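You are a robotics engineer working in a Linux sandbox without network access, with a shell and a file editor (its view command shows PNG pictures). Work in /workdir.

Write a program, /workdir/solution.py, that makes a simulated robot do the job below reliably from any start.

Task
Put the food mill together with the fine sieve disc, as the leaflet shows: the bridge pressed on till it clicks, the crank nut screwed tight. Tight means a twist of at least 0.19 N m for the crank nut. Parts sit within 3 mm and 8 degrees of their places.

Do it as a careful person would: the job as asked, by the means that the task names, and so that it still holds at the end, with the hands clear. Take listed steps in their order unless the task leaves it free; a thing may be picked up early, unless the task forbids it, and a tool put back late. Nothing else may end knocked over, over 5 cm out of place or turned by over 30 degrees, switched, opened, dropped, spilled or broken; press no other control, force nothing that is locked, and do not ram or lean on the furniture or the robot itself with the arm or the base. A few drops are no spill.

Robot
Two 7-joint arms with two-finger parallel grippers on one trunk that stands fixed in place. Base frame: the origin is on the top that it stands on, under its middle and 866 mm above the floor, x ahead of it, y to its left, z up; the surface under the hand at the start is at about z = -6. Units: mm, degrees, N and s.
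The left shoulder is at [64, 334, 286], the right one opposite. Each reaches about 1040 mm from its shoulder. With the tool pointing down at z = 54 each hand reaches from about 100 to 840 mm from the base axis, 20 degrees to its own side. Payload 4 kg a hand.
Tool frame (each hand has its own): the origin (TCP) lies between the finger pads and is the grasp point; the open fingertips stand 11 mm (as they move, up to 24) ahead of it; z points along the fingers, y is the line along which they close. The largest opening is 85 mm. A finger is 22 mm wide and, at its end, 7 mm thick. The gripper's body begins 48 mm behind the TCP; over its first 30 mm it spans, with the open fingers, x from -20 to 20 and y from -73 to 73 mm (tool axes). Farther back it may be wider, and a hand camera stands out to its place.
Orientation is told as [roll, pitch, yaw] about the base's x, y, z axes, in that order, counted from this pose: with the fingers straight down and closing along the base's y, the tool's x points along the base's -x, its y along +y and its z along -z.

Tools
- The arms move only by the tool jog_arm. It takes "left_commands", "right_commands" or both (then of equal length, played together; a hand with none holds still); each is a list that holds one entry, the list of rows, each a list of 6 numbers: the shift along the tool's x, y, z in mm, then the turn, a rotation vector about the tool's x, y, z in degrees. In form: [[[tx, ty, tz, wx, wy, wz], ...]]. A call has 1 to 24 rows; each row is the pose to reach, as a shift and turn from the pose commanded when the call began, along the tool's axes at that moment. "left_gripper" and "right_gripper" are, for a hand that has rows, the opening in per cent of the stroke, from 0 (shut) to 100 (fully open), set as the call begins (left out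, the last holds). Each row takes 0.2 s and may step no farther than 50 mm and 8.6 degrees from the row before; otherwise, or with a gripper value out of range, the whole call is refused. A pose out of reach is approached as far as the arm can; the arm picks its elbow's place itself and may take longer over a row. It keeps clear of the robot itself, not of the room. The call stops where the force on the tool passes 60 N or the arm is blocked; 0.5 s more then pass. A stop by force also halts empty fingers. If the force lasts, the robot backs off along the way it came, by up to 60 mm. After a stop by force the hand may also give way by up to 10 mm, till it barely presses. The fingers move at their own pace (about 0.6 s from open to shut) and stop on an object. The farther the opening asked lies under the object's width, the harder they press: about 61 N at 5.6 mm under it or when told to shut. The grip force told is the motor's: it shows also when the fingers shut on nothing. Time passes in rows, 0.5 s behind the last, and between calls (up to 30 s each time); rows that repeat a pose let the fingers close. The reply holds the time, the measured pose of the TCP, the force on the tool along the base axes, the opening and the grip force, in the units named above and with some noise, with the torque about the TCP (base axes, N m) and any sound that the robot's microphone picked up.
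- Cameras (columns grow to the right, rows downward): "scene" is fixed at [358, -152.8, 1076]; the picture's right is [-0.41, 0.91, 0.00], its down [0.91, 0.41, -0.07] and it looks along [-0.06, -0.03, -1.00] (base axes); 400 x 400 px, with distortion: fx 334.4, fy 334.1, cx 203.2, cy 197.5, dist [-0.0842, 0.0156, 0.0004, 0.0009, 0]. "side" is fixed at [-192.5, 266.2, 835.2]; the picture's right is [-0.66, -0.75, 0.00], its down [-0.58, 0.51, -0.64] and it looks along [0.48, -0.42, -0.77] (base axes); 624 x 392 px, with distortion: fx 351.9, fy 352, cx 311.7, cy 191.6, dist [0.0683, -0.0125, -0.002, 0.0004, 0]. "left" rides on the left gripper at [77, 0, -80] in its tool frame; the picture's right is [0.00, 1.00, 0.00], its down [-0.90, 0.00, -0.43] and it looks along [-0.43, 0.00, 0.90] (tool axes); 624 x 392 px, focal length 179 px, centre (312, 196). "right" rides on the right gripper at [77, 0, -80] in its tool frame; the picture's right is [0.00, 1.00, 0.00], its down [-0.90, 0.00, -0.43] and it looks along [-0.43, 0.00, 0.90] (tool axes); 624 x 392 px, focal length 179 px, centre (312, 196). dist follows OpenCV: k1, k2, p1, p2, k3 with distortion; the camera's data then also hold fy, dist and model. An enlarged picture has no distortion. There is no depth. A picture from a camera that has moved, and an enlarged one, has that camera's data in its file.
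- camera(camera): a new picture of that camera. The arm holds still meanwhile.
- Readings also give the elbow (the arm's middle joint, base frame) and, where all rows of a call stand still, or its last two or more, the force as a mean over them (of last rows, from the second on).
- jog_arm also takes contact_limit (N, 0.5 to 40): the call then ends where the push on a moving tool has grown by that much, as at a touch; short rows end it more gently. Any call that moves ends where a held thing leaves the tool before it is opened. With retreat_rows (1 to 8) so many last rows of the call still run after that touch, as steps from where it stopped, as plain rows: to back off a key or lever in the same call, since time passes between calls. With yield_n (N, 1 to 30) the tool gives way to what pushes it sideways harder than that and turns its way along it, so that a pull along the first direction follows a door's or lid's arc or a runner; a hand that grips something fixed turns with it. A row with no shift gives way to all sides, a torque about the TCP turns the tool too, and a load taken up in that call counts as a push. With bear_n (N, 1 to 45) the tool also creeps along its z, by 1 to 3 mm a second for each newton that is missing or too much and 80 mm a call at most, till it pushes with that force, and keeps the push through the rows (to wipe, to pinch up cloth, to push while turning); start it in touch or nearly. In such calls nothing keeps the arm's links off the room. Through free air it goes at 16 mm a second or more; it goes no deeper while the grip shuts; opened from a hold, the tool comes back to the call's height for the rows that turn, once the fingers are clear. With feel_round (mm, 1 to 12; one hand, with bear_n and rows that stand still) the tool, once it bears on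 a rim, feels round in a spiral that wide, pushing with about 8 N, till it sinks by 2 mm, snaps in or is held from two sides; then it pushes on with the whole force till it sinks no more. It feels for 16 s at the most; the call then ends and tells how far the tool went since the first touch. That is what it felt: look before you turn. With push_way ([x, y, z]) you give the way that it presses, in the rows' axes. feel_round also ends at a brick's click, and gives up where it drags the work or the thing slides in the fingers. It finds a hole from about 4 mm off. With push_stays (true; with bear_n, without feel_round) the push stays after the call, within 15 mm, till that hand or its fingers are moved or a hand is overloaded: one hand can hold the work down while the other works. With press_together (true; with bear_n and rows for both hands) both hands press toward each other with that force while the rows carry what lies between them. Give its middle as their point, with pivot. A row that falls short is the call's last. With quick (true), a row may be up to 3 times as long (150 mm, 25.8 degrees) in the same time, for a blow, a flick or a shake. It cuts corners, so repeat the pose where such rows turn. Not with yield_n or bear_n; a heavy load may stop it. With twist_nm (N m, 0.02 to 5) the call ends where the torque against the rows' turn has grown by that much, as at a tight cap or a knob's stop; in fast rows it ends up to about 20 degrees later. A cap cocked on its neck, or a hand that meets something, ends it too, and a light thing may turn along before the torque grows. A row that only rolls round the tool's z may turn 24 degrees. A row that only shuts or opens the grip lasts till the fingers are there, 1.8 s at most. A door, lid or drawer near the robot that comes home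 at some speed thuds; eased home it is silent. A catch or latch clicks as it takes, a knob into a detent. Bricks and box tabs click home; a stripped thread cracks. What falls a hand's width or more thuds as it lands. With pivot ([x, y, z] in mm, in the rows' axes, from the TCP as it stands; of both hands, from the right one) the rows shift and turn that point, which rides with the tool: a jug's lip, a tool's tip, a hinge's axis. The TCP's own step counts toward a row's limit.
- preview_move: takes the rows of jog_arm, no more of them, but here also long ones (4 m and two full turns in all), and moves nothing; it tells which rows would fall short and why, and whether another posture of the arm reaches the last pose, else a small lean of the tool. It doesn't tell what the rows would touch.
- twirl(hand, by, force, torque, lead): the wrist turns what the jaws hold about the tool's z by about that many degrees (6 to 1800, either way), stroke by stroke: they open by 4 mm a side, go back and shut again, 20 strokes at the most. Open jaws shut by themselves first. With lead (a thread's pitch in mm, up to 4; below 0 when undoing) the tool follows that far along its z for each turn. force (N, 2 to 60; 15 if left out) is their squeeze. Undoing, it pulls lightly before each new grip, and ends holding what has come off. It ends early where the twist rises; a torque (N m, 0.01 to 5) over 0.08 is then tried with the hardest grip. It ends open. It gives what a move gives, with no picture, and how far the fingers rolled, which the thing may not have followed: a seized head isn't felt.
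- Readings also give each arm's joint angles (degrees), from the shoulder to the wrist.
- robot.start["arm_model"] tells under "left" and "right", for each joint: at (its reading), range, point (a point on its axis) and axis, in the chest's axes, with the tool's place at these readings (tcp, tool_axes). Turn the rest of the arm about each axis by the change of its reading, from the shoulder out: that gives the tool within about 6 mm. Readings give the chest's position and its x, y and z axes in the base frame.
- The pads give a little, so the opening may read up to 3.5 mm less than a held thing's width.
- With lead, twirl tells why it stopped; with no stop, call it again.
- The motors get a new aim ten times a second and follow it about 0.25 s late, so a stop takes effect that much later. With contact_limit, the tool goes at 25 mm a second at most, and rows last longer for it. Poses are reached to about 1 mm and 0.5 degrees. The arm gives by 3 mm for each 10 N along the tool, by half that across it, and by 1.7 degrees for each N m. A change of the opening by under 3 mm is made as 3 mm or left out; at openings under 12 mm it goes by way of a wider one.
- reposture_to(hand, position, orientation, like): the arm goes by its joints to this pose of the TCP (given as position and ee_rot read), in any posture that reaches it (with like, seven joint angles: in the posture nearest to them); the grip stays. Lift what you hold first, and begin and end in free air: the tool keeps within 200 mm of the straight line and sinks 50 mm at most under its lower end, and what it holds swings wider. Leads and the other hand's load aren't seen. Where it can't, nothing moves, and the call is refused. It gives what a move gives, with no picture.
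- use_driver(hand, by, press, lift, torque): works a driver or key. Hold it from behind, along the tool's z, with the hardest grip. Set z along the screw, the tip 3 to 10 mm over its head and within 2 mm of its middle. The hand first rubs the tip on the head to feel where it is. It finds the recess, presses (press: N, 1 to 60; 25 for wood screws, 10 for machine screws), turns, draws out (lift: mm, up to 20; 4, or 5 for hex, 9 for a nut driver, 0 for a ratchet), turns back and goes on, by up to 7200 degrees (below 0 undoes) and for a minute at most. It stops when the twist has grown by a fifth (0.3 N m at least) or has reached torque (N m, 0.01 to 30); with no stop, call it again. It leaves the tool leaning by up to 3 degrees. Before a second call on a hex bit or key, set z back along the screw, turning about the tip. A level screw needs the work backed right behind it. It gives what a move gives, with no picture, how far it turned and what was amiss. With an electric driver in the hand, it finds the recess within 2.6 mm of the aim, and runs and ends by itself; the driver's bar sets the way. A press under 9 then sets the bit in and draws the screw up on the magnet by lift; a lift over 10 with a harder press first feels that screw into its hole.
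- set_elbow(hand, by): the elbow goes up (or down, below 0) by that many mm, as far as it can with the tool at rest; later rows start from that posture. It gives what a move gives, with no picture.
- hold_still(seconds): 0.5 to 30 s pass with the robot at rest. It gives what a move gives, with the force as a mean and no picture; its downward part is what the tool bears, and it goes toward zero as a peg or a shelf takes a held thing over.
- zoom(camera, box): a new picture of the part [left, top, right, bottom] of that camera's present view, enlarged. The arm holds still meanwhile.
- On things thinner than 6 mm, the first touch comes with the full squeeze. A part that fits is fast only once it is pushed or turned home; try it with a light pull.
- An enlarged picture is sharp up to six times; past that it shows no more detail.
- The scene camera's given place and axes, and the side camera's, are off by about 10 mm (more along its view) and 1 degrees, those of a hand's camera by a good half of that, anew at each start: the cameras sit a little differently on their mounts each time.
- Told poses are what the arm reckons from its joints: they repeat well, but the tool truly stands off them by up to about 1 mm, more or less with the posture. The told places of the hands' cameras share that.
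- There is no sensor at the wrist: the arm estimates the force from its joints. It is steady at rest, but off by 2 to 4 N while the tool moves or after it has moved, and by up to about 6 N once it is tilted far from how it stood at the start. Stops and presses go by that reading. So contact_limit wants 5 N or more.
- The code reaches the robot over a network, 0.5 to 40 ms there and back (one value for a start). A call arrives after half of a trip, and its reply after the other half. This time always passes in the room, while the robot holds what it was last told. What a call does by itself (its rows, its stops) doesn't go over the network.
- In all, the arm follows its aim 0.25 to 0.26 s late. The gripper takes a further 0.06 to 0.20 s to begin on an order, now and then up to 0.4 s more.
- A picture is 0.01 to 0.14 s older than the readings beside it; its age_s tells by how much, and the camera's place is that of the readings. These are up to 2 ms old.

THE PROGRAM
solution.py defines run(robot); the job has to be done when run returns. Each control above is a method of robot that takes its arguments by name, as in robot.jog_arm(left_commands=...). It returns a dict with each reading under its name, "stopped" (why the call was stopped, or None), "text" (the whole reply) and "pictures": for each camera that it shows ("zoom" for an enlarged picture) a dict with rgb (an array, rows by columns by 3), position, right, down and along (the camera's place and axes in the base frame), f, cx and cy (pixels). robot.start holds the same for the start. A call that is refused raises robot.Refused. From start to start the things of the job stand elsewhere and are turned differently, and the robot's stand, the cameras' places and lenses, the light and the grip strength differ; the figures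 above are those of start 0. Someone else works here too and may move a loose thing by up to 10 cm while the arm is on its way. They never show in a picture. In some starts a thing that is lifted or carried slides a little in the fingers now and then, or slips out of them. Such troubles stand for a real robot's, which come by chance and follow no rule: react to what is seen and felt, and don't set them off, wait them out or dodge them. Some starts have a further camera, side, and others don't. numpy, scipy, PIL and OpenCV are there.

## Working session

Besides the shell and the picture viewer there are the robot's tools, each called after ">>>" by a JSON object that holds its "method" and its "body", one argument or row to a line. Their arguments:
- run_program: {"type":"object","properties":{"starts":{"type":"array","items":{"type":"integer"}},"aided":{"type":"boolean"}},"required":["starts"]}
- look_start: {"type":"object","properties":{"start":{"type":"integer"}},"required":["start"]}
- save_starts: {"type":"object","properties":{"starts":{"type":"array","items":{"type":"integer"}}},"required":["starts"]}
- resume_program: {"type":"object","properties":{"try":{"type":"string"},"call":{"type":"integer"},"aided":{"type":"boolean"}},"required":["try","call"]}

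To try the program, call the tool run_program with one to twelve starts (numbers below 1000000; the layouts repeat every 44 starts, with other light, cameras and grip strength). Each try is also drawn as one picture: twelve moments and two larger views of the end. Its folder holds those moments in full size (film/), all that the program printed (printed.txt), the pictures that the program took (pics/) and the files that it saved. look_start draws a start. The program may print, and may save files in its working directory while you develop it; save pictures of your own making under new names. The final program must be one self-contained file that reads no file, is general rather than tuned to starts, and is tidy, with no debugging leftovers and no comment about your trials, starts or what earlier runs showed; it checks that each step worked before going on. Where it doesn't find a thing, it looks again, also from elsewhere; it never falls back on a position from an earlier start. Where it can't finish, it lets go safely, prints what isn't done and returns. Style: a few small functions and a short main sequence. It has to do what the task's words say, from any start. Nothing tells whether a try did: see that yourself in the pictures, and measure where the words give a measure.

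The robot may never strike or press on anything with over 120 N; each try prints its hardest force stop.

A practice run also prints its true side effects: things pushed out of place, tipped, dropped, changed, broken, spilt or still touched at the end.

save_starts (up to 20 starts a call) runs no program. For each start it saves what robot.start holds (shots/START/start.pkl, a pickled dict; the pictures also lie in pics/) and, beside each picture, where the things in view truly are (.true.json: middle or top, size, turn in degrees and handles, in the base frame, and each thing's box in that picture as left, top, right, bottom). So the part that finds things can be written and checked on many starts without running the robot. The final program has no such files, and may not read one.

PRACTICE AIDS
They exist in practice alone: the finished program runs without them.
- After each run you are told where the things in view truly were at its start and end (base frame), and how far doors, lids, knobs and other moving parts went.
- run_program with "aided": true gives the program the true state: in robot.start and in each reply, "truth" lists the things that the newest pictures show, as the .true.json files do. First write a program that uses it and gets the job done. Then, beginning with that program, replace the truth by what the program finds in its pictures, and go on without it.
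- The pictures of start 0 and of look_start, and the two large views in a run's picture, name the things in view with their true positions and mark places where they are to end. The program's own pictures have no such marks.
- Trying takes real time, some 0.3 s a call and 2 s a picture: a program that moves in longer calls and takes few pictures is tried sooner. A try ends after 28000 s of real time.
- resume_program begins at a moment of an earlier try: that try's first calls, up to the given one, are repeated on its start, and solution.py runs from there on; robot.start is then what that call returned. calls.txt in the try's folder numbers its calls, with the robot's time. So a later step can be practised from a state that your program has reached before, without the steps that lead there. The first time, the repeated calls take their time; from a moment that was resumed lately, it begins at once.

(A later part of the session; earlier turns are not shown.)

```bash
cd /workdir/dev; cat d_arm.py e_scene.py
```

```text
# ---------------------------------------------------------------- the arms

JOINT_LIMITS = np.array([175, 126, 175, 145, 175, 117, 175])
UPPER_ARM, FOREARM, WRIST_TO_TCP = 420.8, 314.4, 309.5
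COLUMNS = np.array([[-60, 0], [0, 0], [60, 330], [60, -330]])
CLEAR_HEIGHT, LOOK_HEIGHT, PARK_HEIGHT, FREE_AHEAD, OPEN = 210, 310, 370, 370, 85
STANCES = np.vstack([turn(Z, way) @ turn(Y, lean) @ YAWS @ DOWN
                     for lean in (0, 15, 30) for way in range(0, 360, 45 if lean else 360)])


def zyz(R):
    return np.degrees([np.arctan2(R[..., 1, 2], R[..., 0, 2]), np.arccos(np.clip(R[..., 2, 2], -1, 1)),
                       np.arctan2(R[..., 2, 1], -R[..., 2, 0])])


def lean_of(tools):
    return angle(tools[..., :3, 2], -Z)


class Arm:
    def __init__(self, robot, side):
        self.robot, self.side, self.outward = robot, side, 1 if side == 'left' else -1
        self.shoulder = np.array([60, 330 * self.outward, 286.0])
        self.signs = np.array([-1, 1, 1, 1, 1, 1, 1] if side == 'left' else [1, 1, -1, 1, -1, 1, -1])
        self.berth = pose((320, 580 * self.outward, PARK_HEIGHT)) @ turn(Z, 180) @ DOWN
        self.other, self.load, self.missed, self.clicks, self.stays = None, [], [], 0, False
        self.note(robot.start)
        self.lens = robot.start['pictures'][side]
        self.mount = self.told_mount = inv(self.tool) @ told_camera(self.lens)

    def note(self, reply):
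        position, angles, self.gap, self.force, self.joints = (
            np.array(reply[f'{self.side}_{name}'])[()]
            for name in ('position', 'ee_rot', 'grip_width', 'contact_force', 'joint angles'))
        self.tool = pose(position, Rotation.from_euler('xyz', angles, degrees=True).as_matrix()) @ DOWN
        self.clicks += len(re.findall('heard.*(?:snap|click)', reply['text']))
        self.reply = reply
        if self.load and (self.gap < 0.5 or 'left the tool' in (reply['stopped'] or '')):
            self.load = []
            raise Trouble('it slipped out of the fingers')
        return reply['stopped']

    def jog(self, rows, gap=None, **how):
        how[self.side + '_commands'] = [np.array(rows, float).tolist()]
        if gap is not None:
            how[self.side + '_gripper'] = float(np.clip(100 * gap / OPEN, 0, 100))
        return self.note(self.robot.jog_arm(**how))

    def grip(self, gap):
        if abs(gap - self.gap) > 1:
            self.jog(np.zeros((3, 6)), gap)

    def shut_on(self, T, width):
        """Slides the open fingers round a thing and shuts them on it."""
        if not self.is_at(T, 1):
            self.move(T, step=5, contact_limit=8)
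        if not self.is_at(T, 2.5):
            raise Trouble('something is in the way of the fingers')
        self.grip(width + 3)
        self.grip(0)
        if abs(self.gap - width) > 3:
            raise Trouble('the fingers missed it')

    def move(self, T, step=30, **how):
        """Goes straight to a pose; tells why it stopped, if it did."""
        six = as_six(inv(self.tool) @ T)
        count = min(23, int(max(norm(six[:3]) / step, norm(six[3:]) / 8)) + 1)
        return self.jog([six * min(k / count, 1) for k in range(1, count + 2)], **how)

    def is_at(self, T, within=4):
        return norm(as_six(inv(self.tool) @ T)) < within

    def posture(self, tools):
        """For each tool pose, joint angles with the elbow up, and how awkward they are (infinite: out of reach)."""
        wrist = (tools[:, :3, 3] - WRIST_TO_TCP * tools[:, :3, 2] - self.shoulder)[:, None]
        reach, aside = norm(wrist, axis=-1, keepdims=True), unit(np.cross(Z, wrist))
        along = np.clip((UPPER_ARM ** 2 - FOREARM ** 2 + reach ** 2) / (2 * reach), 0, UPPER_ARM - 1)
        swivel = np.radians(np.arange(-45, 46, 5))[:, None]
        elbow = along * unit(wrist) + np.sqrt(UPPER_ARM ** 2 - along ** 2) * (
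            np.cos(swivel) * np.cross(unit(wrist), aside) + np.sin(swivel) * aside)
        hinge = unit(np.cross(elbow, wrist))
        upper, fore = (np.stack([np.cross(hinge, z), hinge, z], -1) for z in (unit(elbow), unit(wrist - elbow)))
        hand = np.swapaxes(fore, -1, -2) @ (tools @ turn(Z, 180))[:, None, :3, :3]
        joints = np.stack([*zyz(upper), angle(elbow, wrist - elbow), *zyz(hand)], -1) * self.signs
        spare = JOINT_LIMITS - abs(joints)
        cost = (swivel[:, 0] / 0.6) ** 2 + 6 * ((1 - spare / [40, 20, 40, 8, 40, 20, 40]).clip(0) ** 2).sum(-1)
        cost += 6 * (1 - joints[..., 5] / 20).clip(0) ** 2
        cost[(spare < [10, 5, 10, 3, 10, 4, 12]).any(-1) | (joints[..., 3] < 25) | (reach[..., 0] < 200)] = np.inf
        hand = apply(tools, np.array([[0, 0, -100], [55, 0, -130], [40, 0, -300]]))
        cost[(norm(hand[:, :, None, :2] - COLUMNS * (1, self.outward), axis=-1) < (140, 105, 105, 190)).any((1, 2))] = np.inf
        across = (-self.outward * tools[:, 1, 3] / 200).clip(0) ** 3
        far = (hand[..., 0].max(1) - FREE_AHEAD - 100).clip(0) / 40
        missed = sum(30 * (gulf(tools, T, 3) < 40) for T in self.missed)
        return joints[np.arange(len(tools)), cost.argmin(1)], cost.min(1) + across + far ** 2 + missed

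    def reposture(self, T):
        angles = Rotation.from_matrix((T @ DOWN)[:3, :3]).as_euler('xyz', degrees=True)
        self.note(self.robot.reposture_to(hand=self.side, position=T[:3, 3].tolist(), orientation=angles.tolist(),
                                          like=self.posture(T[None])[0][0].tolist()))

    def polar(self, T):
        """A tool pose as bearing, distance and height from the shoulder, the lean, and the roll from outward."""
        x, y, z = T[:3, 3] - self.shoulder
        bearing, lean = np.degrees(np.arctan2(y, x)), swing(-Z, T[:3, 2])
        return np.r_[bearing, np.hypot(x, y), z, as_six(lean)[3:], heading(turn(Z, -bearing) @ inv(lean) @ T)]

    def route(self, T):
        """Steps that swing round the shoulder to a pose, so that the wrist need not roll through its stop."""
        here, there = self.polar(self.tool), self.polar(T)
        change = there - here
        count = int(max(norm(change[:3] * (max(here[1], there[1]) / 57, 1, 1)) / 40,
                        (norm(change[3:6]) + abs(change[0] + change[6])) / 8)) + 1
        steps = np.array([pose(self.shoulder + turn(Z, bearing)[:3, :3] @ (distance, 0, height))
                          @ nudge(np.r_[0, 0, 0, lean]) @ turn(Z, bearing + roll + 180) @ DOWN
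                          for bearing, distance, height, *lean, roll in np.linspace(here, there, count + 1)[1:]])
        steps[:, 0, 3] = steps[:, 0, 3].clip(max=max(self.tool[0, 3], T[0, 3], FREE_AHEAD))
        return steps

    def sweep(self, T):
        for _ in range(5):
            steps = self.route(T)
            if self.jog([as_six(inv(self.tool) @ step) for step in steps[:21]]) or len(steps) <= 21:
                return

    def rise(self, height=CLEAR_HEIGHT):
        if self.tool[2, 3] < height - 5:
            self.move(raised(self.tool, height), step=20)

    def travel(self, T, within=4):
        """Rises clear of the things, crosses over and comes down to a pose; the other arm makes way first."""
        if T is not self.berth and not self.other.stays:
            self.other.park()
        self.rise()
        above = raised(T, CLEAR_HEIGHT)
        if np.isinf(self.posture(self.route(above))[1][2:]).any():
            self.sweep(self.berth)
        self.sweep(above)
        if not self.is_at(above, within) or abs(self.joints[0]) > 130:
            self.sweep(self.berth)
            with suppress(self.robot.Refused):
                self.reposture(self.berth)
            self.sweep(above)
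        if self.move(T, **{'contact_limit': 10} if T[2, 3] < CLEAR_HEIGHT else {}) or not self.is_at(T, within):
            self.missed.append(T)
            raise Trouble(f'the {self.side} hand did not get to its place')

    def park(self):
        if not self.is_at(self.berth):
            self.travel(self.berth)

    def photo(self, points, margin=10):
        """An enlarged picture that takes in the points, with a margin in mm."""
        seen, size = apply(inv(self.tool @ self.mount), points), np.array(self.lens['rgb'].shape[1::-1])
        low, high = ((seen[:, :2] + m) / seen[:, 2:].clip(1) * self.lens['f'] + size / 2 for m in (-margin, margin))
        low, high = low.min(0).clip(0, size), high.max(0).clip(0, size)
        half = size / 2 * max(*(high - low) / size, 1 / 6)
        middle = np.clip((low + high) / 2, half, size - half)
        frame = [int(round(k)) for k in (*middle - half, *middle + half)]
        return View(self, self.robot.zoom(camera=self.side, box=frame)['pictures']['zoom'])

    def stances(self, point):
        """Poses from which the camera looks down on the point, and how awkward each is."""
        point = np.minimum(point, (FREE_AHEAD + 70, np.inf, np.inf))
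        tools = raised(pose(point) @ STANCES @ pose((point[2] - LOOK_HEIGHT) * Z), LOOK_HEIGHT)
        joints, cost = self.posture(tools)
        beyond = ((tools @ self.mount)[:, 0, 3] - point[0] - 60).clip(0)
        return tools, cost + (lean_of(tools) / 15) ** 2 + abs(joints - self.joints)[:, 6] / 150 + beyond / 20

    def look(self, points, count=1):
        """Pictures of the points from above, each from another side."""
        (tools, cost), views = self.stances((points.min(0) + points.max(0)) / 2), []
        if np.isinf(cost.min()):
            raise Trouble('no posture gives that view')
        eyes = (tools @ self.mount)[:, :3, 3]
        for _ in range(count):
            self.travel(tools[cost.argmin()], 50)
            if not self.load:
                self.grip(OPEN)
            views.append(self.photo(points, 15))
            cost += 12 * (1 - norm(eyes - eyes[cost.argmin()], axis=1) / 230).clip(0)
        return views


# ---------------------------------------------------------------- finding the parts

Part = namedtuple('Part', 'title round seat entry play ups grips')
Grip = namedtuple('Grip', 'point width depth turns dislike', defaults=[0])  # depth: how far the fingertips pass the point
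VANE_GRIPS = [Grip(turn(Z, way)[:3, :3] @ (42, 0, z), 2, 10, turn(Z, way) @ turn(X, 90 + slope) @ YAWS[::12], 7)
              for way, z, slope in ((45, -7.8, 7), (105, -0.9, 11), (165, 8.4, 13))]
BRIDGE_GRIPS = [Grip((x, 0, 3), 26, 8, turn(X, skew) @ YAWS[::12], abs(x) / 6 + abs(skew))
                for x in (0, 55, -55) for skew in (0, 14, -14, 28, -28)]
HANDLE_GRIPS = [Grip((0, -130, -10), 19, 8, turn(Y, lean) @ YAWS[6::12]) for lean in (0, 25, -25)]
NUT_GRIPS = [Grip((0, 0, 8), 27, 5.5, YAWS), Grip((0, 0, 7), 14, 1.5, turn(X, 90)[None], 5)] + [
    Grip((0, 0, 8), width, 5.5, YAWS[::2] @ turn(X, way * skew), skew)
    for skew, width in ((22, 28), (44, 26.5), (66, 22)) for way in (1, -1)]
# seat: its height over the rim; entry: how far it slides to the seat; play: how far it may be turned there;
# ups: the ways up that it may lie
PARTS = {
    'pan': Part('pan', False, 0, 0, 0, [Z], HANDLE_GRIPS),
    'disc': Part('fine sieve disc', True, -72, 20, 360, [Z, X + Z], [Grip((0, 0, 10), 22, 5, YAWS)]),
    'paddle': Part('paddle', False, -56, 16, 360, [Z, (3, 1, 9), (-3, 9, -1), (-7, -5, -5), (0, -9, -5), (7, -5, -5)],
                   [Grip((0, 0, 44), 15, 12, YAWS), *VANE_GRIPS]),
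    'bridge': Part('bridge', False, 0.8, 30, 3, [Z, -Z], BRIDGE_GRIPS),
    'crank': Part('crank', False, 9.5, 20, 15, [Z, Y, -Y, (4, 0, -9)],
                  [Grip((0, 0, 6), 24, 5, YAWS[::12]), Grip((64, 0, 31), 22, 10, YAWS, 10)]),
    'nut': Part('crank nut', True, 27.2, 4, 360, [], NUT_GRIPS)}
BOARD, PAN_HEIGHT = 12, 100.3
PLACES = np.array([(x, y, 0) for y in (440, 220, 0, -220, -440) for x in (180, 380)])
EVERY_WAY = [np.array(way) for way in product((0, 1, -1), repeat=3)][1:]


class Scene:
    """The two arms, the mill's size, where its parts were last seen and which of them are fitted."""

    def __init__(self, robot):
        self.robot = robot
        self.arms = self.left, self.right = Arm(robot, 'left'), Arm(robot, 'right')
        self.left.other, self.right.other = self.right, self.left
        self.at, self.fitted, self.survey, self.focus = {}, [], [], np.array([350.0, 0, 0])
        self.scale, self.table, self.views, self.blocked, self.past_snug = 0.96, 0, [], [], 0
        self.shapes, self.way_home = mill_shapes(self.scale), None

    def mill(self, without=None):
        return [(self.shapes[name], self.at[name]) for name in self.fitted if name != without]

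    def record(self, name, T):
        """Notes a part's pose; what is fitted goes with the pan."""
        if name == 'pan':
            self.at.update({other: T @ inv(self.at['pan']) @ self.at[other] for other in self.fitted})
        self.at[name] = T

    def look(self, points, count=1):
        arm = min(self.arms, key=lambda a: a.stances(points.mean(0))[1].min() + 20 * len(a.load) + 2 * a.is_at(a.berth))
        return arm.look(points, count)

    def look_over(self, place, count=1):
        return self.look(ring(170, 0) + (*place[:2], 0), count)

    def rating(self, name, views, T):
        """The match of a part at a pose, weighed by whether it has the part's fine holes or its colour."""
        shape, likely = self.shapes[name], 1
        if name == 'disc':
            likely = max(count_holes(view, T, shape.radius) for view in views) > 130
        elif name == 'nut':
            black = max(blackness(view, T[:3] @ (*shape.middle, 1), T, [35]) for view in views)
            likely = np.interp(black, (0, 0.45, 1), (0.7, 1, 1.1))
        elif len(shape.reds):
            red = max(view.sample(redness(view), apply(T, shape.reds)).mean() for view in views)
            likely = np.interp(red, (0.05, 0.3), (0.8, 0) if name == 'bridge' and T[2, 2] < 0 else (0.7, 1))
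        return likely * match(views, shape, T, self.mill(name))

    def sightings(self, name, views, place, height=BOARD):
        """Likely poses of a part in pictures of a place, lying at about that height over the table, and their ratings."""
        part, shape, middle = PARTS[name], self.shapes[name], np.r_[place[:2], self.table + height + 13 * (name == 'pan')]
        if name == 'nut':
            return [(0.6 + min(dark, 0.7) / 3, pose(spot - shape.middle)) for spot, dark in black_spots(views, middle)]
        poses = distinct(scan(views, shape, shape.rests(np.array(part.ups)), middle), 15 * len(views) - 11, 2 - part.round)
        poses = [fit(views, shape, T, leeway(name, 8, 15, 12), self.mill(name))[0] for T in poses]
        return [(self.rating(name, views, T) * views[0].frames(apply(T, shape.points)).mean() ** 0.5, T) for T in poses]

    def likeliest(self, sightings, count=4):
        ranked = sorted(sightings, key=lambda item: norm(item[1][:2, 3] - self.focus[:2]) / 8000 - item[0])
        return distinct([T for score, T in ranked if score > 0.5 and 0 < T[0, 3] < 600
                         and norm(T[:2, 3] - COLUMNS, axis=1).min() > 80], count)

    def guesses(self, name):
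        """Where a part may be: where it was last seen, then in new pictures from several sides, from the last trouble out."""
        if name in self.at:
            yield self.at[name]
        else:
            surveyed = self.likeliest([found for shot in zip(self.survey, PLACES) for found in self.sightings(name, *shot)])
            yield from surveyed
            self.focus = surveyed[0][:3, 3] if surveyed else self.focus
        for place in [self.focus, *sorted(PLACES, key=lambda place: norm(place - self.focus))]:
            views = self.look_over(place, 3)
            by_mill = self.fitted and norm((place - self.at['pan'][:3, 3])[:2]) < 160
            for height in (BOARD / 2, PAN_HEIGHT * 0.3, PAN_HEIGHT)[:3 if by_mill else 1]:
                yield from self.likeliest(self.sightings(name, views, place, height), 3)

    def best_fit(self, views, name, T):
        """The pose of a part near T; the nut, which shows little from afar, is tried every way up."""
        shape, middle = self.shapes[name], pose(self.shapes[name].middle)
        for aside, degrees in ((12, 22), (4, 22), (3, 6)):
            ups = EVERY_WAY if name == 'nut' and degrees > 20 else [Z]
            T, _ = best_of(fit(views, shape, T @ middle @ swing(Z, up) @ inv(middle), leeway(name, aside, aside + 2, degrees),
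                               self.mill(name)) for up in ups)
        return T

    def measure(self, name, guess):
        """Looks at a guessed pose from several sides and notes the true one; tells whether the part is there."""
        views = self.look(apply(guess, self.shapes[name].corners), 3 if name == 'nut' else 2)
        T = self.best_fit(views, name, guess)
        if self.rating(name, views, T) < 0.55:
            return False
        self.record(name, T @ turn(Z, 90 - zyz(T)[2]) if PARTS[name].round else T)
        self.views = views
        return True

    def find(self, name):
        if not any(self.measure(name, guess) for guess in self.guesses(name)):
            raise Lost(f'the {PARTS[name].title} is nowhere to be seen')

    def find_pan(self):
        self.focus = self.at['pan'][:3, 3]
        self.find('pan')

    def still_there(self, arm, name):
        """Refines a part's pose by one picture from where the hand is; tells whether it has stayed about there."""
        shape = self.shapes[name]
        view = arm.photo(apply(self.at[name], shape.corners[shape.corners[:, 1] > -85]), 8)
        T, score = track([view], shape, self.at[name], [5, 5, 0.3, 0.1, 0.1, 4], self.mill(name))
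        if score > 0.5:
            self.record(name, T)
        return score > 0.5

    def calibrate(self, arm, fingers, guess):
        """Fits the camera's mount, the pan's pose and, the first time, the mill's size; tells whether it is the pan."""
        pan, growth = self.shapes['pan'], 0.01 if self.fitted else 6
        views = arm.look(apply(guess, pan.corners), 3)

        def place(x, view):
            thing = inv(view.tool) @ guess @ nudge(x[..., 6:]) @ enlarged(x[..., 12]) if view in views else pose()
            return view.tool @ nudge(x) @ thing
        x = solve(fingers + [(view, pan, ()) for view in views], place, [1.5] * 6 + leeway('pan', 12, 25, 6) + [growth])
        if np.mean([match([view], pan, place(x, view)) for view in views]) < 0.65:
            return False
        arm.mount, self.scale = inv(nudge(x)) @ arm.mount, self.scale * (1 + x[12] / 100)
        self.shapes, self.at['pan'], self.fitted = mill_shapes(self.scale), guess @ nudge(x[6:]), ['pan']
        self.table = self.at['pan'][2, 3] - PAN_HEIGHT * self.scale
        return True


def leeway(name, aside, up, degrees):
    tip = 0.05 if name == 'pan' else degrees
    return [aside, aside, up, tip, tip, degrees]


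def sight_fingers(arm):
    """Takes the arm out of the way and corrects its camera's mount by pictures of its own fingers."""
    drawn_in = arm.shoulder + 300 * unit((arm.tool[:3, 3] - arm.shoulder) * (1, 1, 0))
    arm.move(raised(pose(drawn_in, arm.tool[:3, :3]), PARK_HEIGHT))
    arm.reposture(arm.berth)
    sights = []
    for gap in (10, 50, OPEN):
        arm.grip(gap)
        sights.append((arm.photo(apply(arm.tool, hand_shape(arm.gap).points), 14), hand_shape(arm.gap), ()))
    arm.mount = inv(nudge(solve(sights, lambda x, view: view.tool @ nudge(x), [18, 18, 26, 2, 2, 2]))) @ arm.mount
    return sights


def get_bearings(scene):
    fingers = [sight_fingers(arm) for arm in scene.arms]
    scene.survey = [scene.look_over(place) for place in PLACES]
    for guess in scene.guesses('pan'):
        if scene.calibrate(scene.right, fingers[1], guess) and scene.calibrate(scene.left, fingers[0], scene.at['pan']):
            return
    raise Lost('the pan is nowhere to be seen')
```

```bash
cd /workdir/dev; cat f_task.py
```

```text
# ---------------------------------------------------------------- handling the parts

Plan = namedtuple('Plan', 'cost arm grip width goal where')
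Limits = namedtuple('Limits', 'ease most dislike')  # how far the tool leans with ease and at the most; how poor a grip may be
SEAT, TABLE, ANYHOW, AIR = Limits(12, 33, 20), Limits(30, 58, 40), Limits(30, 58, 99), Limits(200, 100, 40)
MEETING = pose((FREE_AHEAD, 0, 280))  # where one hand gives a part to the other
# how far a grip may be off centre and short of its depth
SHORT_GRIPS = ((0, 0), (0, 2), (0, 4), (0, 7), (4, 2), (-4, 2), (4, 4), (-4, 4), (8, 2), (-8, 2))


def upright(place, degrees):
    return pose(place) @ turn(Z, degrees)


def at_knob(scene, degrees):
    """The left hand's pose round the knob of a crank with that heading; it comes from the side, camera down."""
    knob = upright(scene.at['pan'][:3, 3], degrees) @ pose(np.multiply((66, 0, 38), scene.scale))
    return knob @ turn(Y, 65) @ DOWN @ turn(Z, 180) @ pose(-12 * Z)


def crank_heading(scene):
    """Where the crank should point for the left hand to hold it: as nearly to the left as that arm finds easy."""
    return min(range(45, 91, 5), key=lambda degrees: effort(scene.left, at_knob(scene, degrees)[None], AIR)[0] - degrees / 30)


def seats(scene, name):
    """The poses in which a part sits right, going by the parts that are fitted."""
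    pan, s = scene.at['pan'], scene.scale
    axis = scene.at['paddle'] @ pose(76 * s * Z) if 'bridge' in scene.fitted else pan
    place = (*axis[:2, 3], pan[2, 3] + PARTS[name].seat * s)
    if name == 'paddle':
        return upright(place, crank_heading(scene) - 90)[None]
    if name == 'crank':
        return upright(place, heading(scene.at['paddle']) + 90)[None]
    return upright(place, heading(pan)) @ YAWS[::12 if name == 'bridge' else 3]


def is_seated(scene, name):
    errors = abs(np.array([as_six(inv(seat) @ scene.at[name]) for seat in seats(scene, name)]))
    return (errors < (3, 3, 7 if name == 'nut' else 3.5, 10, 10, PARTS[name].play)).all(1).any()


def free_spot(scene, name):
    """A plain patch of the table near a part, to set it down on."""
    shape, here = scene.shapes[name], scene.focus.clip((280, -400, 0), (360, 400, 0))
    view, = scene.look_over(here)
    spots = np.mgrid[-80:81:8, -120:121:8, :1].reshape(3, -1).T + here + (scene.table + BOARD / 2) * Z
    room = view.sample(view.apart.min(0), spots).clip(max=shape.radius + 15) * view.frames(spots)
    crowded = norm((spots - scene.at['pan'][:3, 3])[:, :2], axis=1) < 160 + shape.radius
    return spots[(room - 0.1 * norm((spots - here)[:, :2], axis=1) - 100 * crowded).argmax()]


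def grips(scene, name, T, most, poorest):
    """The tool's poses in a part's frame that grip it at a pose, the widths there and how much each is disliked."""
    s, found, kinds = scene.scale, [], [grip for grip in PARTS[name].grips if grip.dislike < poorest]
    for grip, pitch, (aside, less) in product(kinds, np.arange(0, 360, 7.5), SHORT_GRIPS):
        reach = pose((aside, 0, max(grip.depth - less, 1.5) - fingertip(grip.width * s)))
        holds = pose(np.multiply(grip.point, s)) @ grip.turns @ turn(Y, pitch) @ DOWN @ reach
        dislike = (abs(aside) + less) / 2 + grip.dislike
        found += [(hold, grip.width * s, dislike) for hold in holds[lean_of(T @ holds) < most]
                  if not any(alike(T @ hold, tried) for tried in scene.blocked)]
    return found


def alike(tool, other):
    return (abs((tool * other)[:3, 1:3].sum(0)) > 0.94).all() and norm((tool - other)[:3, 3]) < 20


def has_room(tool, gap, floor, things):
    """Whether the hand stays off the things, the top under it and whatever lies low round about."""
    hand = hand_shape(round(gap))
    corners = apply(tool, hand.corners)
    return (corners[:, 2] - floor > np.where(hand.corners[:, 2] > -85, 0.5, 40)).all() and all(
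        hand.distance(apply(inv(tool) @ T, np.r_[shape.points[::3], shape.corners[::3]])).min() > 1
        and shape.distance(apply(inv(T), corners)).min() > 1 for shape, T in things)


def meets_board(scene, tool, width):
    """Whether an open finger would come down on a board instead of beside it."""
    top, sides = scene.table + BOARD * scene.scale, np.outer((1, -1), (width / 2 + 4, width / 2 + 15))
    tips = apply(tool, box(12, tuple(sides.flat), fingertip(width) - np.arange(0, 20, 3)))
    bare = np.any([view.sample(view.wood, tips * (1, 1, 0) + top * Z) for view in scene.views], axis=0)
    return (tips[~bare, 2] < top + 1).any()


def effort(arm, tools, limits):
    """How awkward each pose and the way down to it are; infinite if the tool leans too far."""
    steep, cost = lean_of(tools) < limits.most, np.full(len(tools), np.inf)
    cost[steep] = arm.posture(tools[steep])[1] + arm.posture(raised(tools[steep] @ pose(-70 * Z), CLEAR_HEIGHT))[1] / 2
    return cost + (lean_of(tools) / limits.ease) ** 2


def can_take(scene, name, T, hold, width):
    """Whether the open fingers fit round a part at a pose."""
    shape = scene.shapes[name]
    floor = apply(T, shape.corners)[:, 2].min().clip(scene.table, scene.table + BOARD)
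    if floor < scene.table + BOARD / 2 and meets_board(scene, T @ hold, width):
        return False
    return all(has_room(T @ hold, width + more, floor, [(shape, T), *scene.mill()]) for more in (4, 14))


def plan(scene, name, goals, where, arms=None, start=None, hand=()):
    """The easiest arm and grip that take a part to one of the goals, from where it lies or from a start in the air."""
    T, leans = (scene.at[name], TABLE) if start is None else (start, AIR)
    found, arms = grips(scene, name, T, leans.most, where.dislike), arms or scene.arms
    if not found:
        return None
    holds, widths, dislike = map(np.array, zip(*found))
    cost = np.array([dislike + effort(arm, T @ holds, leans) + [effort(arm, goal @ holds, where) for goal in goals]
                     for arm in arms])
    takes = lru_cache(None)(lambda k: can_take(scene, name, T, holds[k], widths[k]))
    for a, g, k in zip(*np.unravel_index(cost.argsort(None)[:np.isfinite(cost).sum()], cost.shape)):
        if takes(k) and has_room(goals[g] @ holds[k], widths[k] + 8, scene.table + BOARD / 2, [*scene.mill(), *hand]):
            return Plan(cost[a, g, k], arms[a], holds[k], widths[k], goals[g], where)


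def ways_by_both_hands(scene, name):
    """Pairs of plans: one hand holds the part up with its top toward the other, which takes it to its seat."""
    for arm, yaw in product(scene.arms, YAWS[::6]):
        shown = MEETING @ turn(X, 90 * arm.outward) @ yaw
        second = plan(scene, name, seats(scene, name), SEAT, [arm.other], shown)
        first = second and plan(scene, name, shown[None], AIR, [arm], hand=[(hand_shape(second.width + 8), shown @ second.grip)])
        if first:
            yield first, second


def ways(scene, name):
    """Plans that seat a part; failing that, ones that set it down upright, pass it on or turn its top toward an arm."""
    yield plan(scene, name, seats(scene, name), SEAT),
    spots = pose(free_spot(scene, name)) @ YAWS
    for tilt in (0, 20, 90, 100, 112, 135, 180):
        if tilt == 90 and name != 'nut':
            yield from sorted(ways_by_both_hands(scene, name), key=lambda way: way[0].cost + way[1].cost)
        rests = scene.shapes[name].rests([turn(X, way * tilt)[:3, 2] for way in (1, -1)])
        every, where = (3, TABLE) if tilt < 90 else (12, ANYHOW)
        yield plan(scene, name, np.vstack([spots[::every] @ rest for rest in rests]), where),


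def choose(scene, name):
    for way in filter(all, ways(scene, name)):
        return way
    trouble, scene.blocked = Trouble if scene.blocked else Lost, []
    raise trouble('no hand can take it as it lies')


def check_load(arm):
    """Sees how the held part sits in the fingers now."""
    (shape, held), = arm.load
    view = arm.photo(apply(arm.tool @ held, shape.corners), 8)
    T, score = track([view], shape, view.tool @ held, [4] * 6)
    if score < 0.4:
        raise Trouble('it does not sit right in the fingers')
    arm.load = [(shape, inv(view.tool) @ T)]


def lift(arm, idle):
    """Lifts the load in short steps; where that takes more than its weight, it is stuck and is twisted free."""
    start, held = arm.tool, arm.load[0][1]
    for height in (7, 14, 21, 30):
        for twist in [(0,)] + 4 * [(35, -35, 0)]:
            for degrees in twist:
                arm.move(pose(height * Z) @ start @ held @ turn(Z, degrees) @ inv(held), step=4)
            if idle - arm.force[2] < 5.5:
                break
        else:
            arm.move(start, step=4, contact_limit=15)
            let_go(arm)
            raise Trouble('it is stuck')


def grasp(scene, name, plan):
    """Shuts the fingers on a part where it is seen; gives the downward force that the empty hand reads."""
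    arm, target = plan.arm, scene.at[name] @ plan.grip
    scene.blocked.append(target)
    arm.grip(plan.width + 14)
    arm.travel(target @ pose(-70 * Z))
    if not scene.still_there(arm, name) or norm((scene.at[name] @ plan.grip - target)[:3, 3]) > 6:
        raise Trouble('it has been moved')
    target, idle = target @ pose((inv(target) @ scene.at[name] @ plan.grip)[1, 3] * Y), arm.force[2]
    arm.shut_on(target, plan.width)
    arm.load, scene.blocked = [(scene.shapes[name], inv(plan.grip))], []
    arm.clicks = arm.other.clicks = 0
    return idle


def pick(scene, name, plan):
    arm = plan.arm
    lift(arm, grasp(scene, name, plan))
    with suppress(Trouble):
        check_load(arm)
    if norm((inv(arm.load[0][1]) - plan.grip)[:3, 3]) > 6:
        arm.move(scene.at[name] @ plan.grip, step=5, contact_limit=6)
        let_go(arm)
        raise Trouble('it slides in the fingers')


def hand_over(scene, name, first, second):
    giver = first.arm
    giver.travel(carrying(giver, first.goal, 0))
    check_load(giver)
    scene.at[name], giver.stays = giver.tool @ giver.load[0][1], True
    grasp(scene, name, second)
    let_go(giver)


def let_go(arm):
    arm.load, arm.stays = [], False
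    arm.grip(min(arm.gap + 9, OPEN))
    arm.move(arm.tool @ pose(-60 * Z), step=10)


def carrying(arm, goal, height):
    """The tool's pose that holds the load at a height over its goal."""
    return pose(height * Z) @ goal @ inv(arm.load[0][1])


def set_down(scene, name, arm, goal):
    arm.travel(carrying(arm, goal, 40))
    arm.move(carrying(arm, goal, -15), step=3, contact_limit=6)
    scene.at[name] = arm.tool @ arm.load[0][1]
    let_go(arm)


def lower(arm, goal, entry):
    """Lowers the load into its seat, feeling for the way in if it lands on an edge; tells how high it stays."""
    for height in sorted({entry + 3, min(entry + 3, 14)}, reverse=True):
        for _ in range(3):
            if arm.is_at(carrying(arm, goal, height), 0.6) or arm.move(carrying(arm, goal, height), 3, contact_limit=6):
                break
    arm.move(carrying(arm, goal, -5), step=1.5, contact_limit=6)
    for allowed in (1.5, 3.2, 3.2):
        high = (arm.tool - carrying(arm, goal, 0))[2, 3]
        if high < allowed:
            break
        arm.jog(np.zeros((4, 6)), bear_n=8, feel_round=3, push_way=(-arm.tool[2, :3]).tolist())
    return high


def hover(scene, arm, hold):
    """Goes high over a pose that is given in the pan's frame, and follows the pan if it has been moved."""
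    arm.travel(raised(scene.at['pan'] @ hold, CLEAR_HEIGHT))
    if not scene.still_there(arm, 'pan'):
        scene.find_pan()
        arm.travel(raised(scene.at['pan'] @ hold, CLEAR_HEIGHT))


def insert(scene, name, plan):
    arm, seat, entry = plan.arm, inv(scene.at['pan']) @ plan.goal, PARTS[name].entry * scene.scale
    hover(scene, arm, carrying(arm, seat, 0))
    for _ in range(4):
        check_load(arm)
        arm.move(carrying(arm, scene.at['pan'] @ seat, entry + 12), step=10, contact_limit=10)
        check_load(arm)
        scene.still_there(arm, 'pan')
        scene.at[name], idle = scene.at['pan'] @ seat, arm.force[2]
        if -4.5 < lower(arm, scene.at[name], entry) < 3.2:
            return let_go(arm)
        lift(arm, idle)
    raise Trouble('it does not go into its seat')


def slide_pan(scene, way):
    """Slides the pan over the table by its handle."""
    arm, start = way.arm, scene.at['pan']
    grasp(scene, 'pan', way)
    arm.load = []
    arm.move(way.goal @ way.grip, step=5, contact_limit=20)
    scene.record('pan', pose((arm.tool - start @ way.grip)[:3, 3] * (1, 1, 0)) @ start)
    let_go(arm)
    scene.find_pan()
    scene.focus = start[:3, 3]


def draw_pan_aside(scene):
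    """Bares what may have rolled under the pan; the handle's end stays clear of the trunk."""
    home = scene.at['pan']
    way = plan(scene, 'pan', home @ pose(-min(140, norm(home[:2, 3]) - 240) * Y)[None], TABLE)
    if way and not scene.way_home:
        slide_pan(scene, way)
        scene.way_home = way._replace(goal=home)


def survey_mill(scene, name):
    """Looks at the mill from two sides and notes where its parts are, up to the one named; gives those not found."""
    views, missing = scene.look(apply(scene.at['pan'], lathe((95, 0), (50, -72))), 2), []
    for part in dict.fromkeys(['pan', {'bridge': 'paddle', 'nut': 'crank'}.get(name, name), name]):
        shape, spread = scene.shapes[part], leeway(part, 4, 1.5, 1 if part == 'disc' else 8)
        others = scene.mill(part) + [(scene.shapes[name], scene.at[name])]
        T, score = track(views, shape, scene.at[part], spread, others)
        if score < 0.68 and part in ('paddle', 'crank'):
            T, score = best_of(fit(views, shape, scene.at[part] @ yaw, spread, others) for yaw in YAWS)
        if score > 0.5:
            scene.record(part, T)
        else:
            missing.append(PARTS[part].title)
    if 'pan' in missing:
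        scene.find_pan()
    return missing


def review(scene, name):
    for title in survey_mill(scene, name):
        raise Trouble(f'the {title} is not where it should be')


def clear_hands(scene):
    """Sets down what a hand still holds, opens the fingers and lifts the hands off the work."""
    for arm in sorted(scene.arms, key=lambda a: len(a.load)):
        arm.stays = False
        if arm.load:
            name, = (name for name, shape in scene.shapes.items() if shape is arm.load[0][0])
            goals = pose(free_spot(scene, name)) @ YAWS @ scene.shapes[name].rests([-arm.load[0][1][2, :3]])[0]
            set_down(scene, name, arm, goals[arm.posture(carrying(arm, goals, 0))[1].argmin()])
        elif arm.tool[2, 3] < LOOK_HEIGHT - 10:
            scene.focus = arm.tool[:3, 3]
            let_go(arm)
        arm.rise()
```

```bash
cd /workdir/dev; cat g_main.py; cat ../tmp/c3.py; cat mk.sh build.sh res.py tr.sh
```

```text
# ---------------------------------------------------------------- the steps of the job

SNUG, TIGHT = 0.08, 0.35  # N m; tight has a margin for rubbing over the 0.19 that is asked
THREAD_PITCH = 1.0
STROKE = 135  # the wrist rolls this far to either side


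def bring(scene, name):
    """Finds a part and takes it to its seat, or else to where it lies better; tells whether it is in the mill now."""
    handled = name in scene.at
    scene.find(name)
    if handled:
        survey_mill(scene, scene.fitted[-1])
    scene.focus = scene.at[name][:3, 3]
    if is_seated(scene, name):
        return True
    plans = choose(scene, name)
    pick(scene, name, plans[0])
    if len(plans) > 1:
        hand_over(scene, name, *plans)
    if plans[-1].where != SEAT:
        set_down(scene, name, plans[0].arm, plans[0].goal)
        return False
    insert(scene, name, plans[-1])
    return True


def put_on(scene, name):
    try:
        if not any(bring(scene, name) for _ in range(4)):
            raise Trouble('it cannot be turned the right way up')
    except Lost:
        draw_pan_aside(scene)
        raise
    review(scene, name)
    if not is_seated(scene, name):
        raise Trouble('it does not sit right')
    scene.fitted.append(name)


def press_bridge(scene):
    """Presses on both red pads, harder each time, till the bridge clicks."""
    if any(arm.clicks for arm in scene.arms):
        return
    holds = YAWS[6::12] @ pose((fingertip(OPEN) + 3) * Z) @ DOWN
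    arm, hold = min(product(scene.arms, holds),
                    key=lambda way: way[0].posture(scene.at['pan'] @ way[1][None])[1][0] + way[0].is_at(way[0].berth))
    arm.grip(OPEN)
    hover(scene, arm, hold)
    arm.move(scene.at['pan'] @ pose(20 * Z) @ hold, step=5, contact_limit=8)
    if not arm.move(scene.at['pan'] @ hold, step=2, contact_limit=6):
        raise Trouble('the fingers did not meet the bridge')
    for force in (15, 25, 35, 45):
        arm.jog(np.zeros((10, 6)), bear_n=force, yield_n=2)
        if arm.clicks:
            break
    else:
        arm.jog([(0, 0, 5, 0, 0, 0)] * 5)
    let_go(arm)
    if not arm.clicks:
        raise Trouble('the bridge did not click')


def return_pan(scene):
    if scene.way_home:
        scene.find_pan()
        slide_pan(scene, scene.way_home)


def cage_knob(scene):
    """Sets the left fingers loosely round the crank's knob, from the side; gives the force that they read idle."""
    arm, width, hold = scene.left, 22 * scene.scale, at_knob(scene, heading(scene.at['crank']))
    arm.grip(width + 20)
    arm.travel(hold @ pose(-50 * Z))
    arm.shut_on(hold, width)
    arm.grip(arm.gap + 3.5)
    arm.stays = True
    return np.array(scene.robot.hold_still(seconds=1)['left_mean force'])


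def twist_on_knob(scene, idle):
    """The twist on the nut in N m, from the force with which the knob leans on the left fingers."""
    lever = 0.064 * scene.scale * scene.at['crank'][:3, 0]
    return np.cross(scene.right.reply['left_contact_force'] - idle, lever)[2]


def over_nut(scene, wrist):
    """The right hand's pose round the nut, its fingertips clear of the crank, with the wrist at that roll."""
    place = np.r_[scene.at['nut'][:2, 3], scene.at['pan'][2, 3] + 21 * scene.scale + 4.5 + fingertip(26)]
    x, y, _ = place - scene.right.shoulder
    return upright(place, np.degrees(np.arctan2(y, x)) + wrist + 180) @ DOWN


def grip_nut(scene, wrist):
    arm, width = scene.right, 27 * scene.scale
    arm.grip(width + 12)
    if norm((arm.tool - over_nut(scene, wrist))[:3, 3]) > 10:
        arm.travel(pose(50 * Z) @ over_nut(scene, wrist))
        if not scene.still_there(arm, 'nut'):
            raise Trouble('the nut is not where it was')
    else:
        arm.sweep(over_nut(scene, wrist))
    arm.shut_on(over_nut(scene, wrist), width)


def roll(arm, degrees):
    """Rolls the hand clockwise, following the thread."""
    angles = np.linspace(0, degrees, int(abs(degrees) / 8) + 2)[1:]
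    arm.jog([(0, 0, THREAD_PITCH * a / 360, 0, 0, a) for a in angles])


def stroke(scene, idle):
    """Turns the nut with a fresh grip, in small steps once it is snug; tells after how many degrees it was tight."""
    arm, turned = scene.right, 0
    wrist = arm.polar(arm.tool)[6]
    wrist = wrist if scene.past_snug and abs(wrist) < STROKE - 30 else STROKE
    grip_nut(scene, wrist)
    while turned < wrist + STROKE:
        step = 6 if scene.past_snug else 30
        roll(arm, step)
        turned, twist = turned + step, twist_on_knob(scene, idle)
        if twist > SNUG:
            scene.past_snug += step
        elif turned > 60:
            scene.past_snug = max(scene.past_snug - step, 0)
        if twist > TIGHT:
            roll(arm, -8)
            return turned
    return np.inf


def point_crank(scene, degrees, within):
    """Turns the crank to a heading by the nut, which takes it along."""
    for _ in range(4):
        miss = heading(turn(Z, -degrees) @ scene.at['crank'])
        if abs(miss) < within:
            return
        grip_nut(scene, miss / 2)
        roll(scene.right, miss)
        let_go(scene.right)
        for name in ('paddle', 'crank'):
            scene.at[name] = scene.at[name] @ turn(Z, -miss)
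        review(scene, 'nut')
    raise Trouble('the crank does not follow')


def tighten_nut(scene):
    """Holds the crank and turns the nut well past snug, till two fresh grips in a row find it tight at once."""
    review(scene, 'nut')
    point_crank(scene, crank_heading(scene), 12)
    idle, strokes = cage_knob(scene), [np.inf]
    while sum(strokes[-2:]) > 42 or scene.past_snug < 180:
        if len(strokes) > 30:
            raise Trouble('the nut does not get tight')
        strokes.append(stroke(scene, idle))
    let_go(scene.right)
    let_go(scene.left)
    scene.left.park()
    scene.at['nut'] = pose((*scene.at['nut'][:2, 3], scene.at['pan'][2, 3] + 21 * scene.scale))
    scene.at['crank'] = upright(scene.at['crank'][:3, 3], heading(scene.at['crank']))
    review(scene, 'nut')


STEPS = [('find the pan', get_bearings),
         ('put in the fine sieve disc', partial(put_on, name='disc')),
         ('put in the paddle', partial(put_on, name='paddle')),
         ('put on the bridge', partial(put_on, name='bridge')),
         ('press the bridge till it clicks', press_bridge),
         ('put on the crank', partial(put_on, name='crank')),
         ('put on the crank nut', partial(put_on, name='nut')),
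         ('have the pan in its place', return_pan),
         ('screw the crank nut tight', tighten_nut),
         ('turn the crank away from the handle', lambda scene: point_crank(scene, heading(scene.at['pan']) + 93, 4))]


def attempt(scene, title, step, patience=16):
    """Tries a step, with free hands each time, till it works; tells whether it did."""
    while patience > 0:
        try:
            clear_hands(scene)
            step(scene)
            return True
        except (Trouble, scene.robot.Refused) as trouble:
            print(f'{title}: {trouble}')
            patience -= 5 if isinstance(trouble, Lost) else 1
    return False


def run(robot):
    scene, to_do = Scene(robot), list(STEPS)
    while to_do and attempt(scene, *to_do[0]):
        del to_do[0]
    attempt(scene, 'take the hands away', lambda scene: [arm.park() for arm in scene.arms])
    print('Not done: ' + '; '.join(title for title, _ in to_do) if to_do else 'The food mill is put together.')
# offline calibration benchmark (whole chain)
import os; os.environ['OMP_NUM_THREADS']=os.environ['OPENBLAS_NUM_THREADS']='1'
exec(open('/workdir/dev/off.py').read())
cv2.setNumThreads(1)
_m=match
def match(*a):
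    r=_m(*a); LAST['m']=LAST.get('m',[])[-2:]+[r]; return r
def one(run):
    F=[f for f in fits_of(run) if f['by']=='calibrate']; L=run_log(run); st=int(run[9:])
    if not F or 'told' not in L[0] or not os.path.exists(f'/workdir/runs/{run}/v%04d.pkl'%L[0]['no']): return None
    side={d['no']:d['side'] for d in L[::-1]}
    sc=Scene(FakeRobot(0)); sc.scale=float(os.environ.get('S0',.96)); sc.shapes=shapes_of(sc.scale); out=[]; t=true(st%44)['food mill pan']; S=(t['size'][0]/208+t['size'][1]/255.4)/2-.002
    for sd in ('right','left'):
        f=next(f for f in F if side[f['nos'][0]]==sd); t0=time.time()
        V={**run_views(run,0,20,False),**run_views(run,f['nos'][0],f['nos'][-1],False)}; views=[V[n] for n in f['nos']]
        fingers=[(v,hand_shape(v.gap),()) for v in V.values() if 'sight_fingers' in v.d['by'] and v.arm.side==sd]
        arm=views[0].arm; arm.mount=arm.told_mount; arm.look=lambda *a:views
        for v in views+[s[0] for s in fingers]: v.arm=arm
        m0=arm.mount=inv(nudge(solve(fingers, lambda x, view: view.tool @ nudge(x), [18, 18, 26, 2, 2, 2]))) @ arm.mount
        arm.mount=turn(unit(np.random.randn(3)),float(os.environ.get('ROT',0)))@m0
        ok=sc.calibrate(arm,fingers,sc.at.get('pan',f['T0']))
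        out.append('%s m%.2f f%.2f rot%.2f s%+.3f z%+.1f %s %.0fs'%(ok,np.mean(LAST['m']),min(_m([v],h,v.tool) for v,h,_ in fingers),norm(as_six(inv(m0)@arm.mount)[3:]),sc.scale-S,sc.table-t['centre'][2]+t['size'][2]/2,sc.at['pan'][:2,3].round(1) if ok else '',time.time()-t0))
    return '%3d '%st+' | '.join(out)
from multiprocessing import Pool
runs=[os.path.basename(os.path.dirname(f)) for f in sorted(glob.glob('/workdir/runs/0[34]*/trace.txt')) if 'STEP find the pan True' in open(f).read() and os.path.exists(f[:-9]+'fits.pkl')]
with Pool(2) as P:
    for r in P.imap(one,runs):
        if r: print(r,flush=True)
#!/bin/bash
# traced build: mk.sh [main file]
cd /workdir; cat dev/a_base.py dev/b_shapes.py dev/c_vision.py dev/d_arm.py dev/e_scene.py dev/f_task.py "${@:-dev/g_main.py}" dev/dbg.py dev/dbg2.py > solution.py; python3 -m pyflakes solution.py 2>/dev/null | grep -i "undefined"; python3 -c "import ast;ast.parse(open('solution.py').read())"
#!/bin/bash
cd /workdir; cat dev/a_base.py dev/b_shapes.py dev/c_vision.py dev/d_arm.py dev/e_scene.py dev/f_task.py dev/g_main.py > solution.py; python3 -c "import ast;ast.parse(open('solution.py').read())"; wc solution.py
#!/usr/bin/env python3
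"""res.py RUN CALL STEP : build a solution.py that resumes at STEPS[STEP] with the state saved in that run"""
import sys,pickle,subprocess
run,call,step=sys.argv[1],int(sys.argv[2]),int(sys.argv[3])
f=open(f'/workdir/runs/{run}/views.pkl','rb');M={};last=None
try:
    while True:
        d=pickle.load(f)
        if d['no']>call: break
        M[d['side']]=d['mount'].tolist();last=d
except EOFError: pass
fitted=['pan','disc','paddle','bridge',None,'crank','nut'][:step];fitted=[n for n in fitted if n]
code=f'''
def run(robot):
    st=robot.hold_still(seconds=0.5); st['pictures']={{}}
    for k in ('left','right'): st['pictures'].update(robot.camera(camera=k)['pictures'])
    robot.start=st; LAST['calls']+={call}
    scene=Scene(robot);M={M}
    for a in scene.arms: a.mount=np.array(M[a.side])
    scene.scale={last['scale']};scene.shapes=mill_shapes(scene.scale);scene.fitted={fitted}
    scene.at={{k:np.array(v) for k,v in { {k:v.tolist() for k,v in last['at'].items()} }.items()}}
    scene.table=scene.at['pan'][2,3]-100.3*scene.scale
    scene.focus=min(scene.arms,key=lambda a:a.tool[2,3]).tool[:3,3]
    for t,s in STEPS[{step}:{sys.argv[4] if len(sys.argv)>4 else ''}]:
        if not attempt(scene,t,s): print('FAILED',t);return
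    print('END')
'''
open('/workdir/tmp/resmain.py','w').write(code)
subprocess.run('bash /workdir/dev/mk.sh dev/g_main.py $EXTRA tmp/resmain.py',shell=True)
#!/bin/bash
# short trace of runs
for r in "$@"; do echo "== $r"; grep -a "TROUBLE\|REPOST\|>>>\|STEP.*False\|measure.*False\|plan.*False (\|cpu\|Not done\|The food\|DROP\|UNDO${X:+\\|$X}" /workdir/runs/$r/trace.txt | grep -v "joints allow\|for the test" | sed "s/\['.*'\]//; s/np.int64//g; s/array//; s/  */ /g" | cut -c1-${W:-130}; done
```

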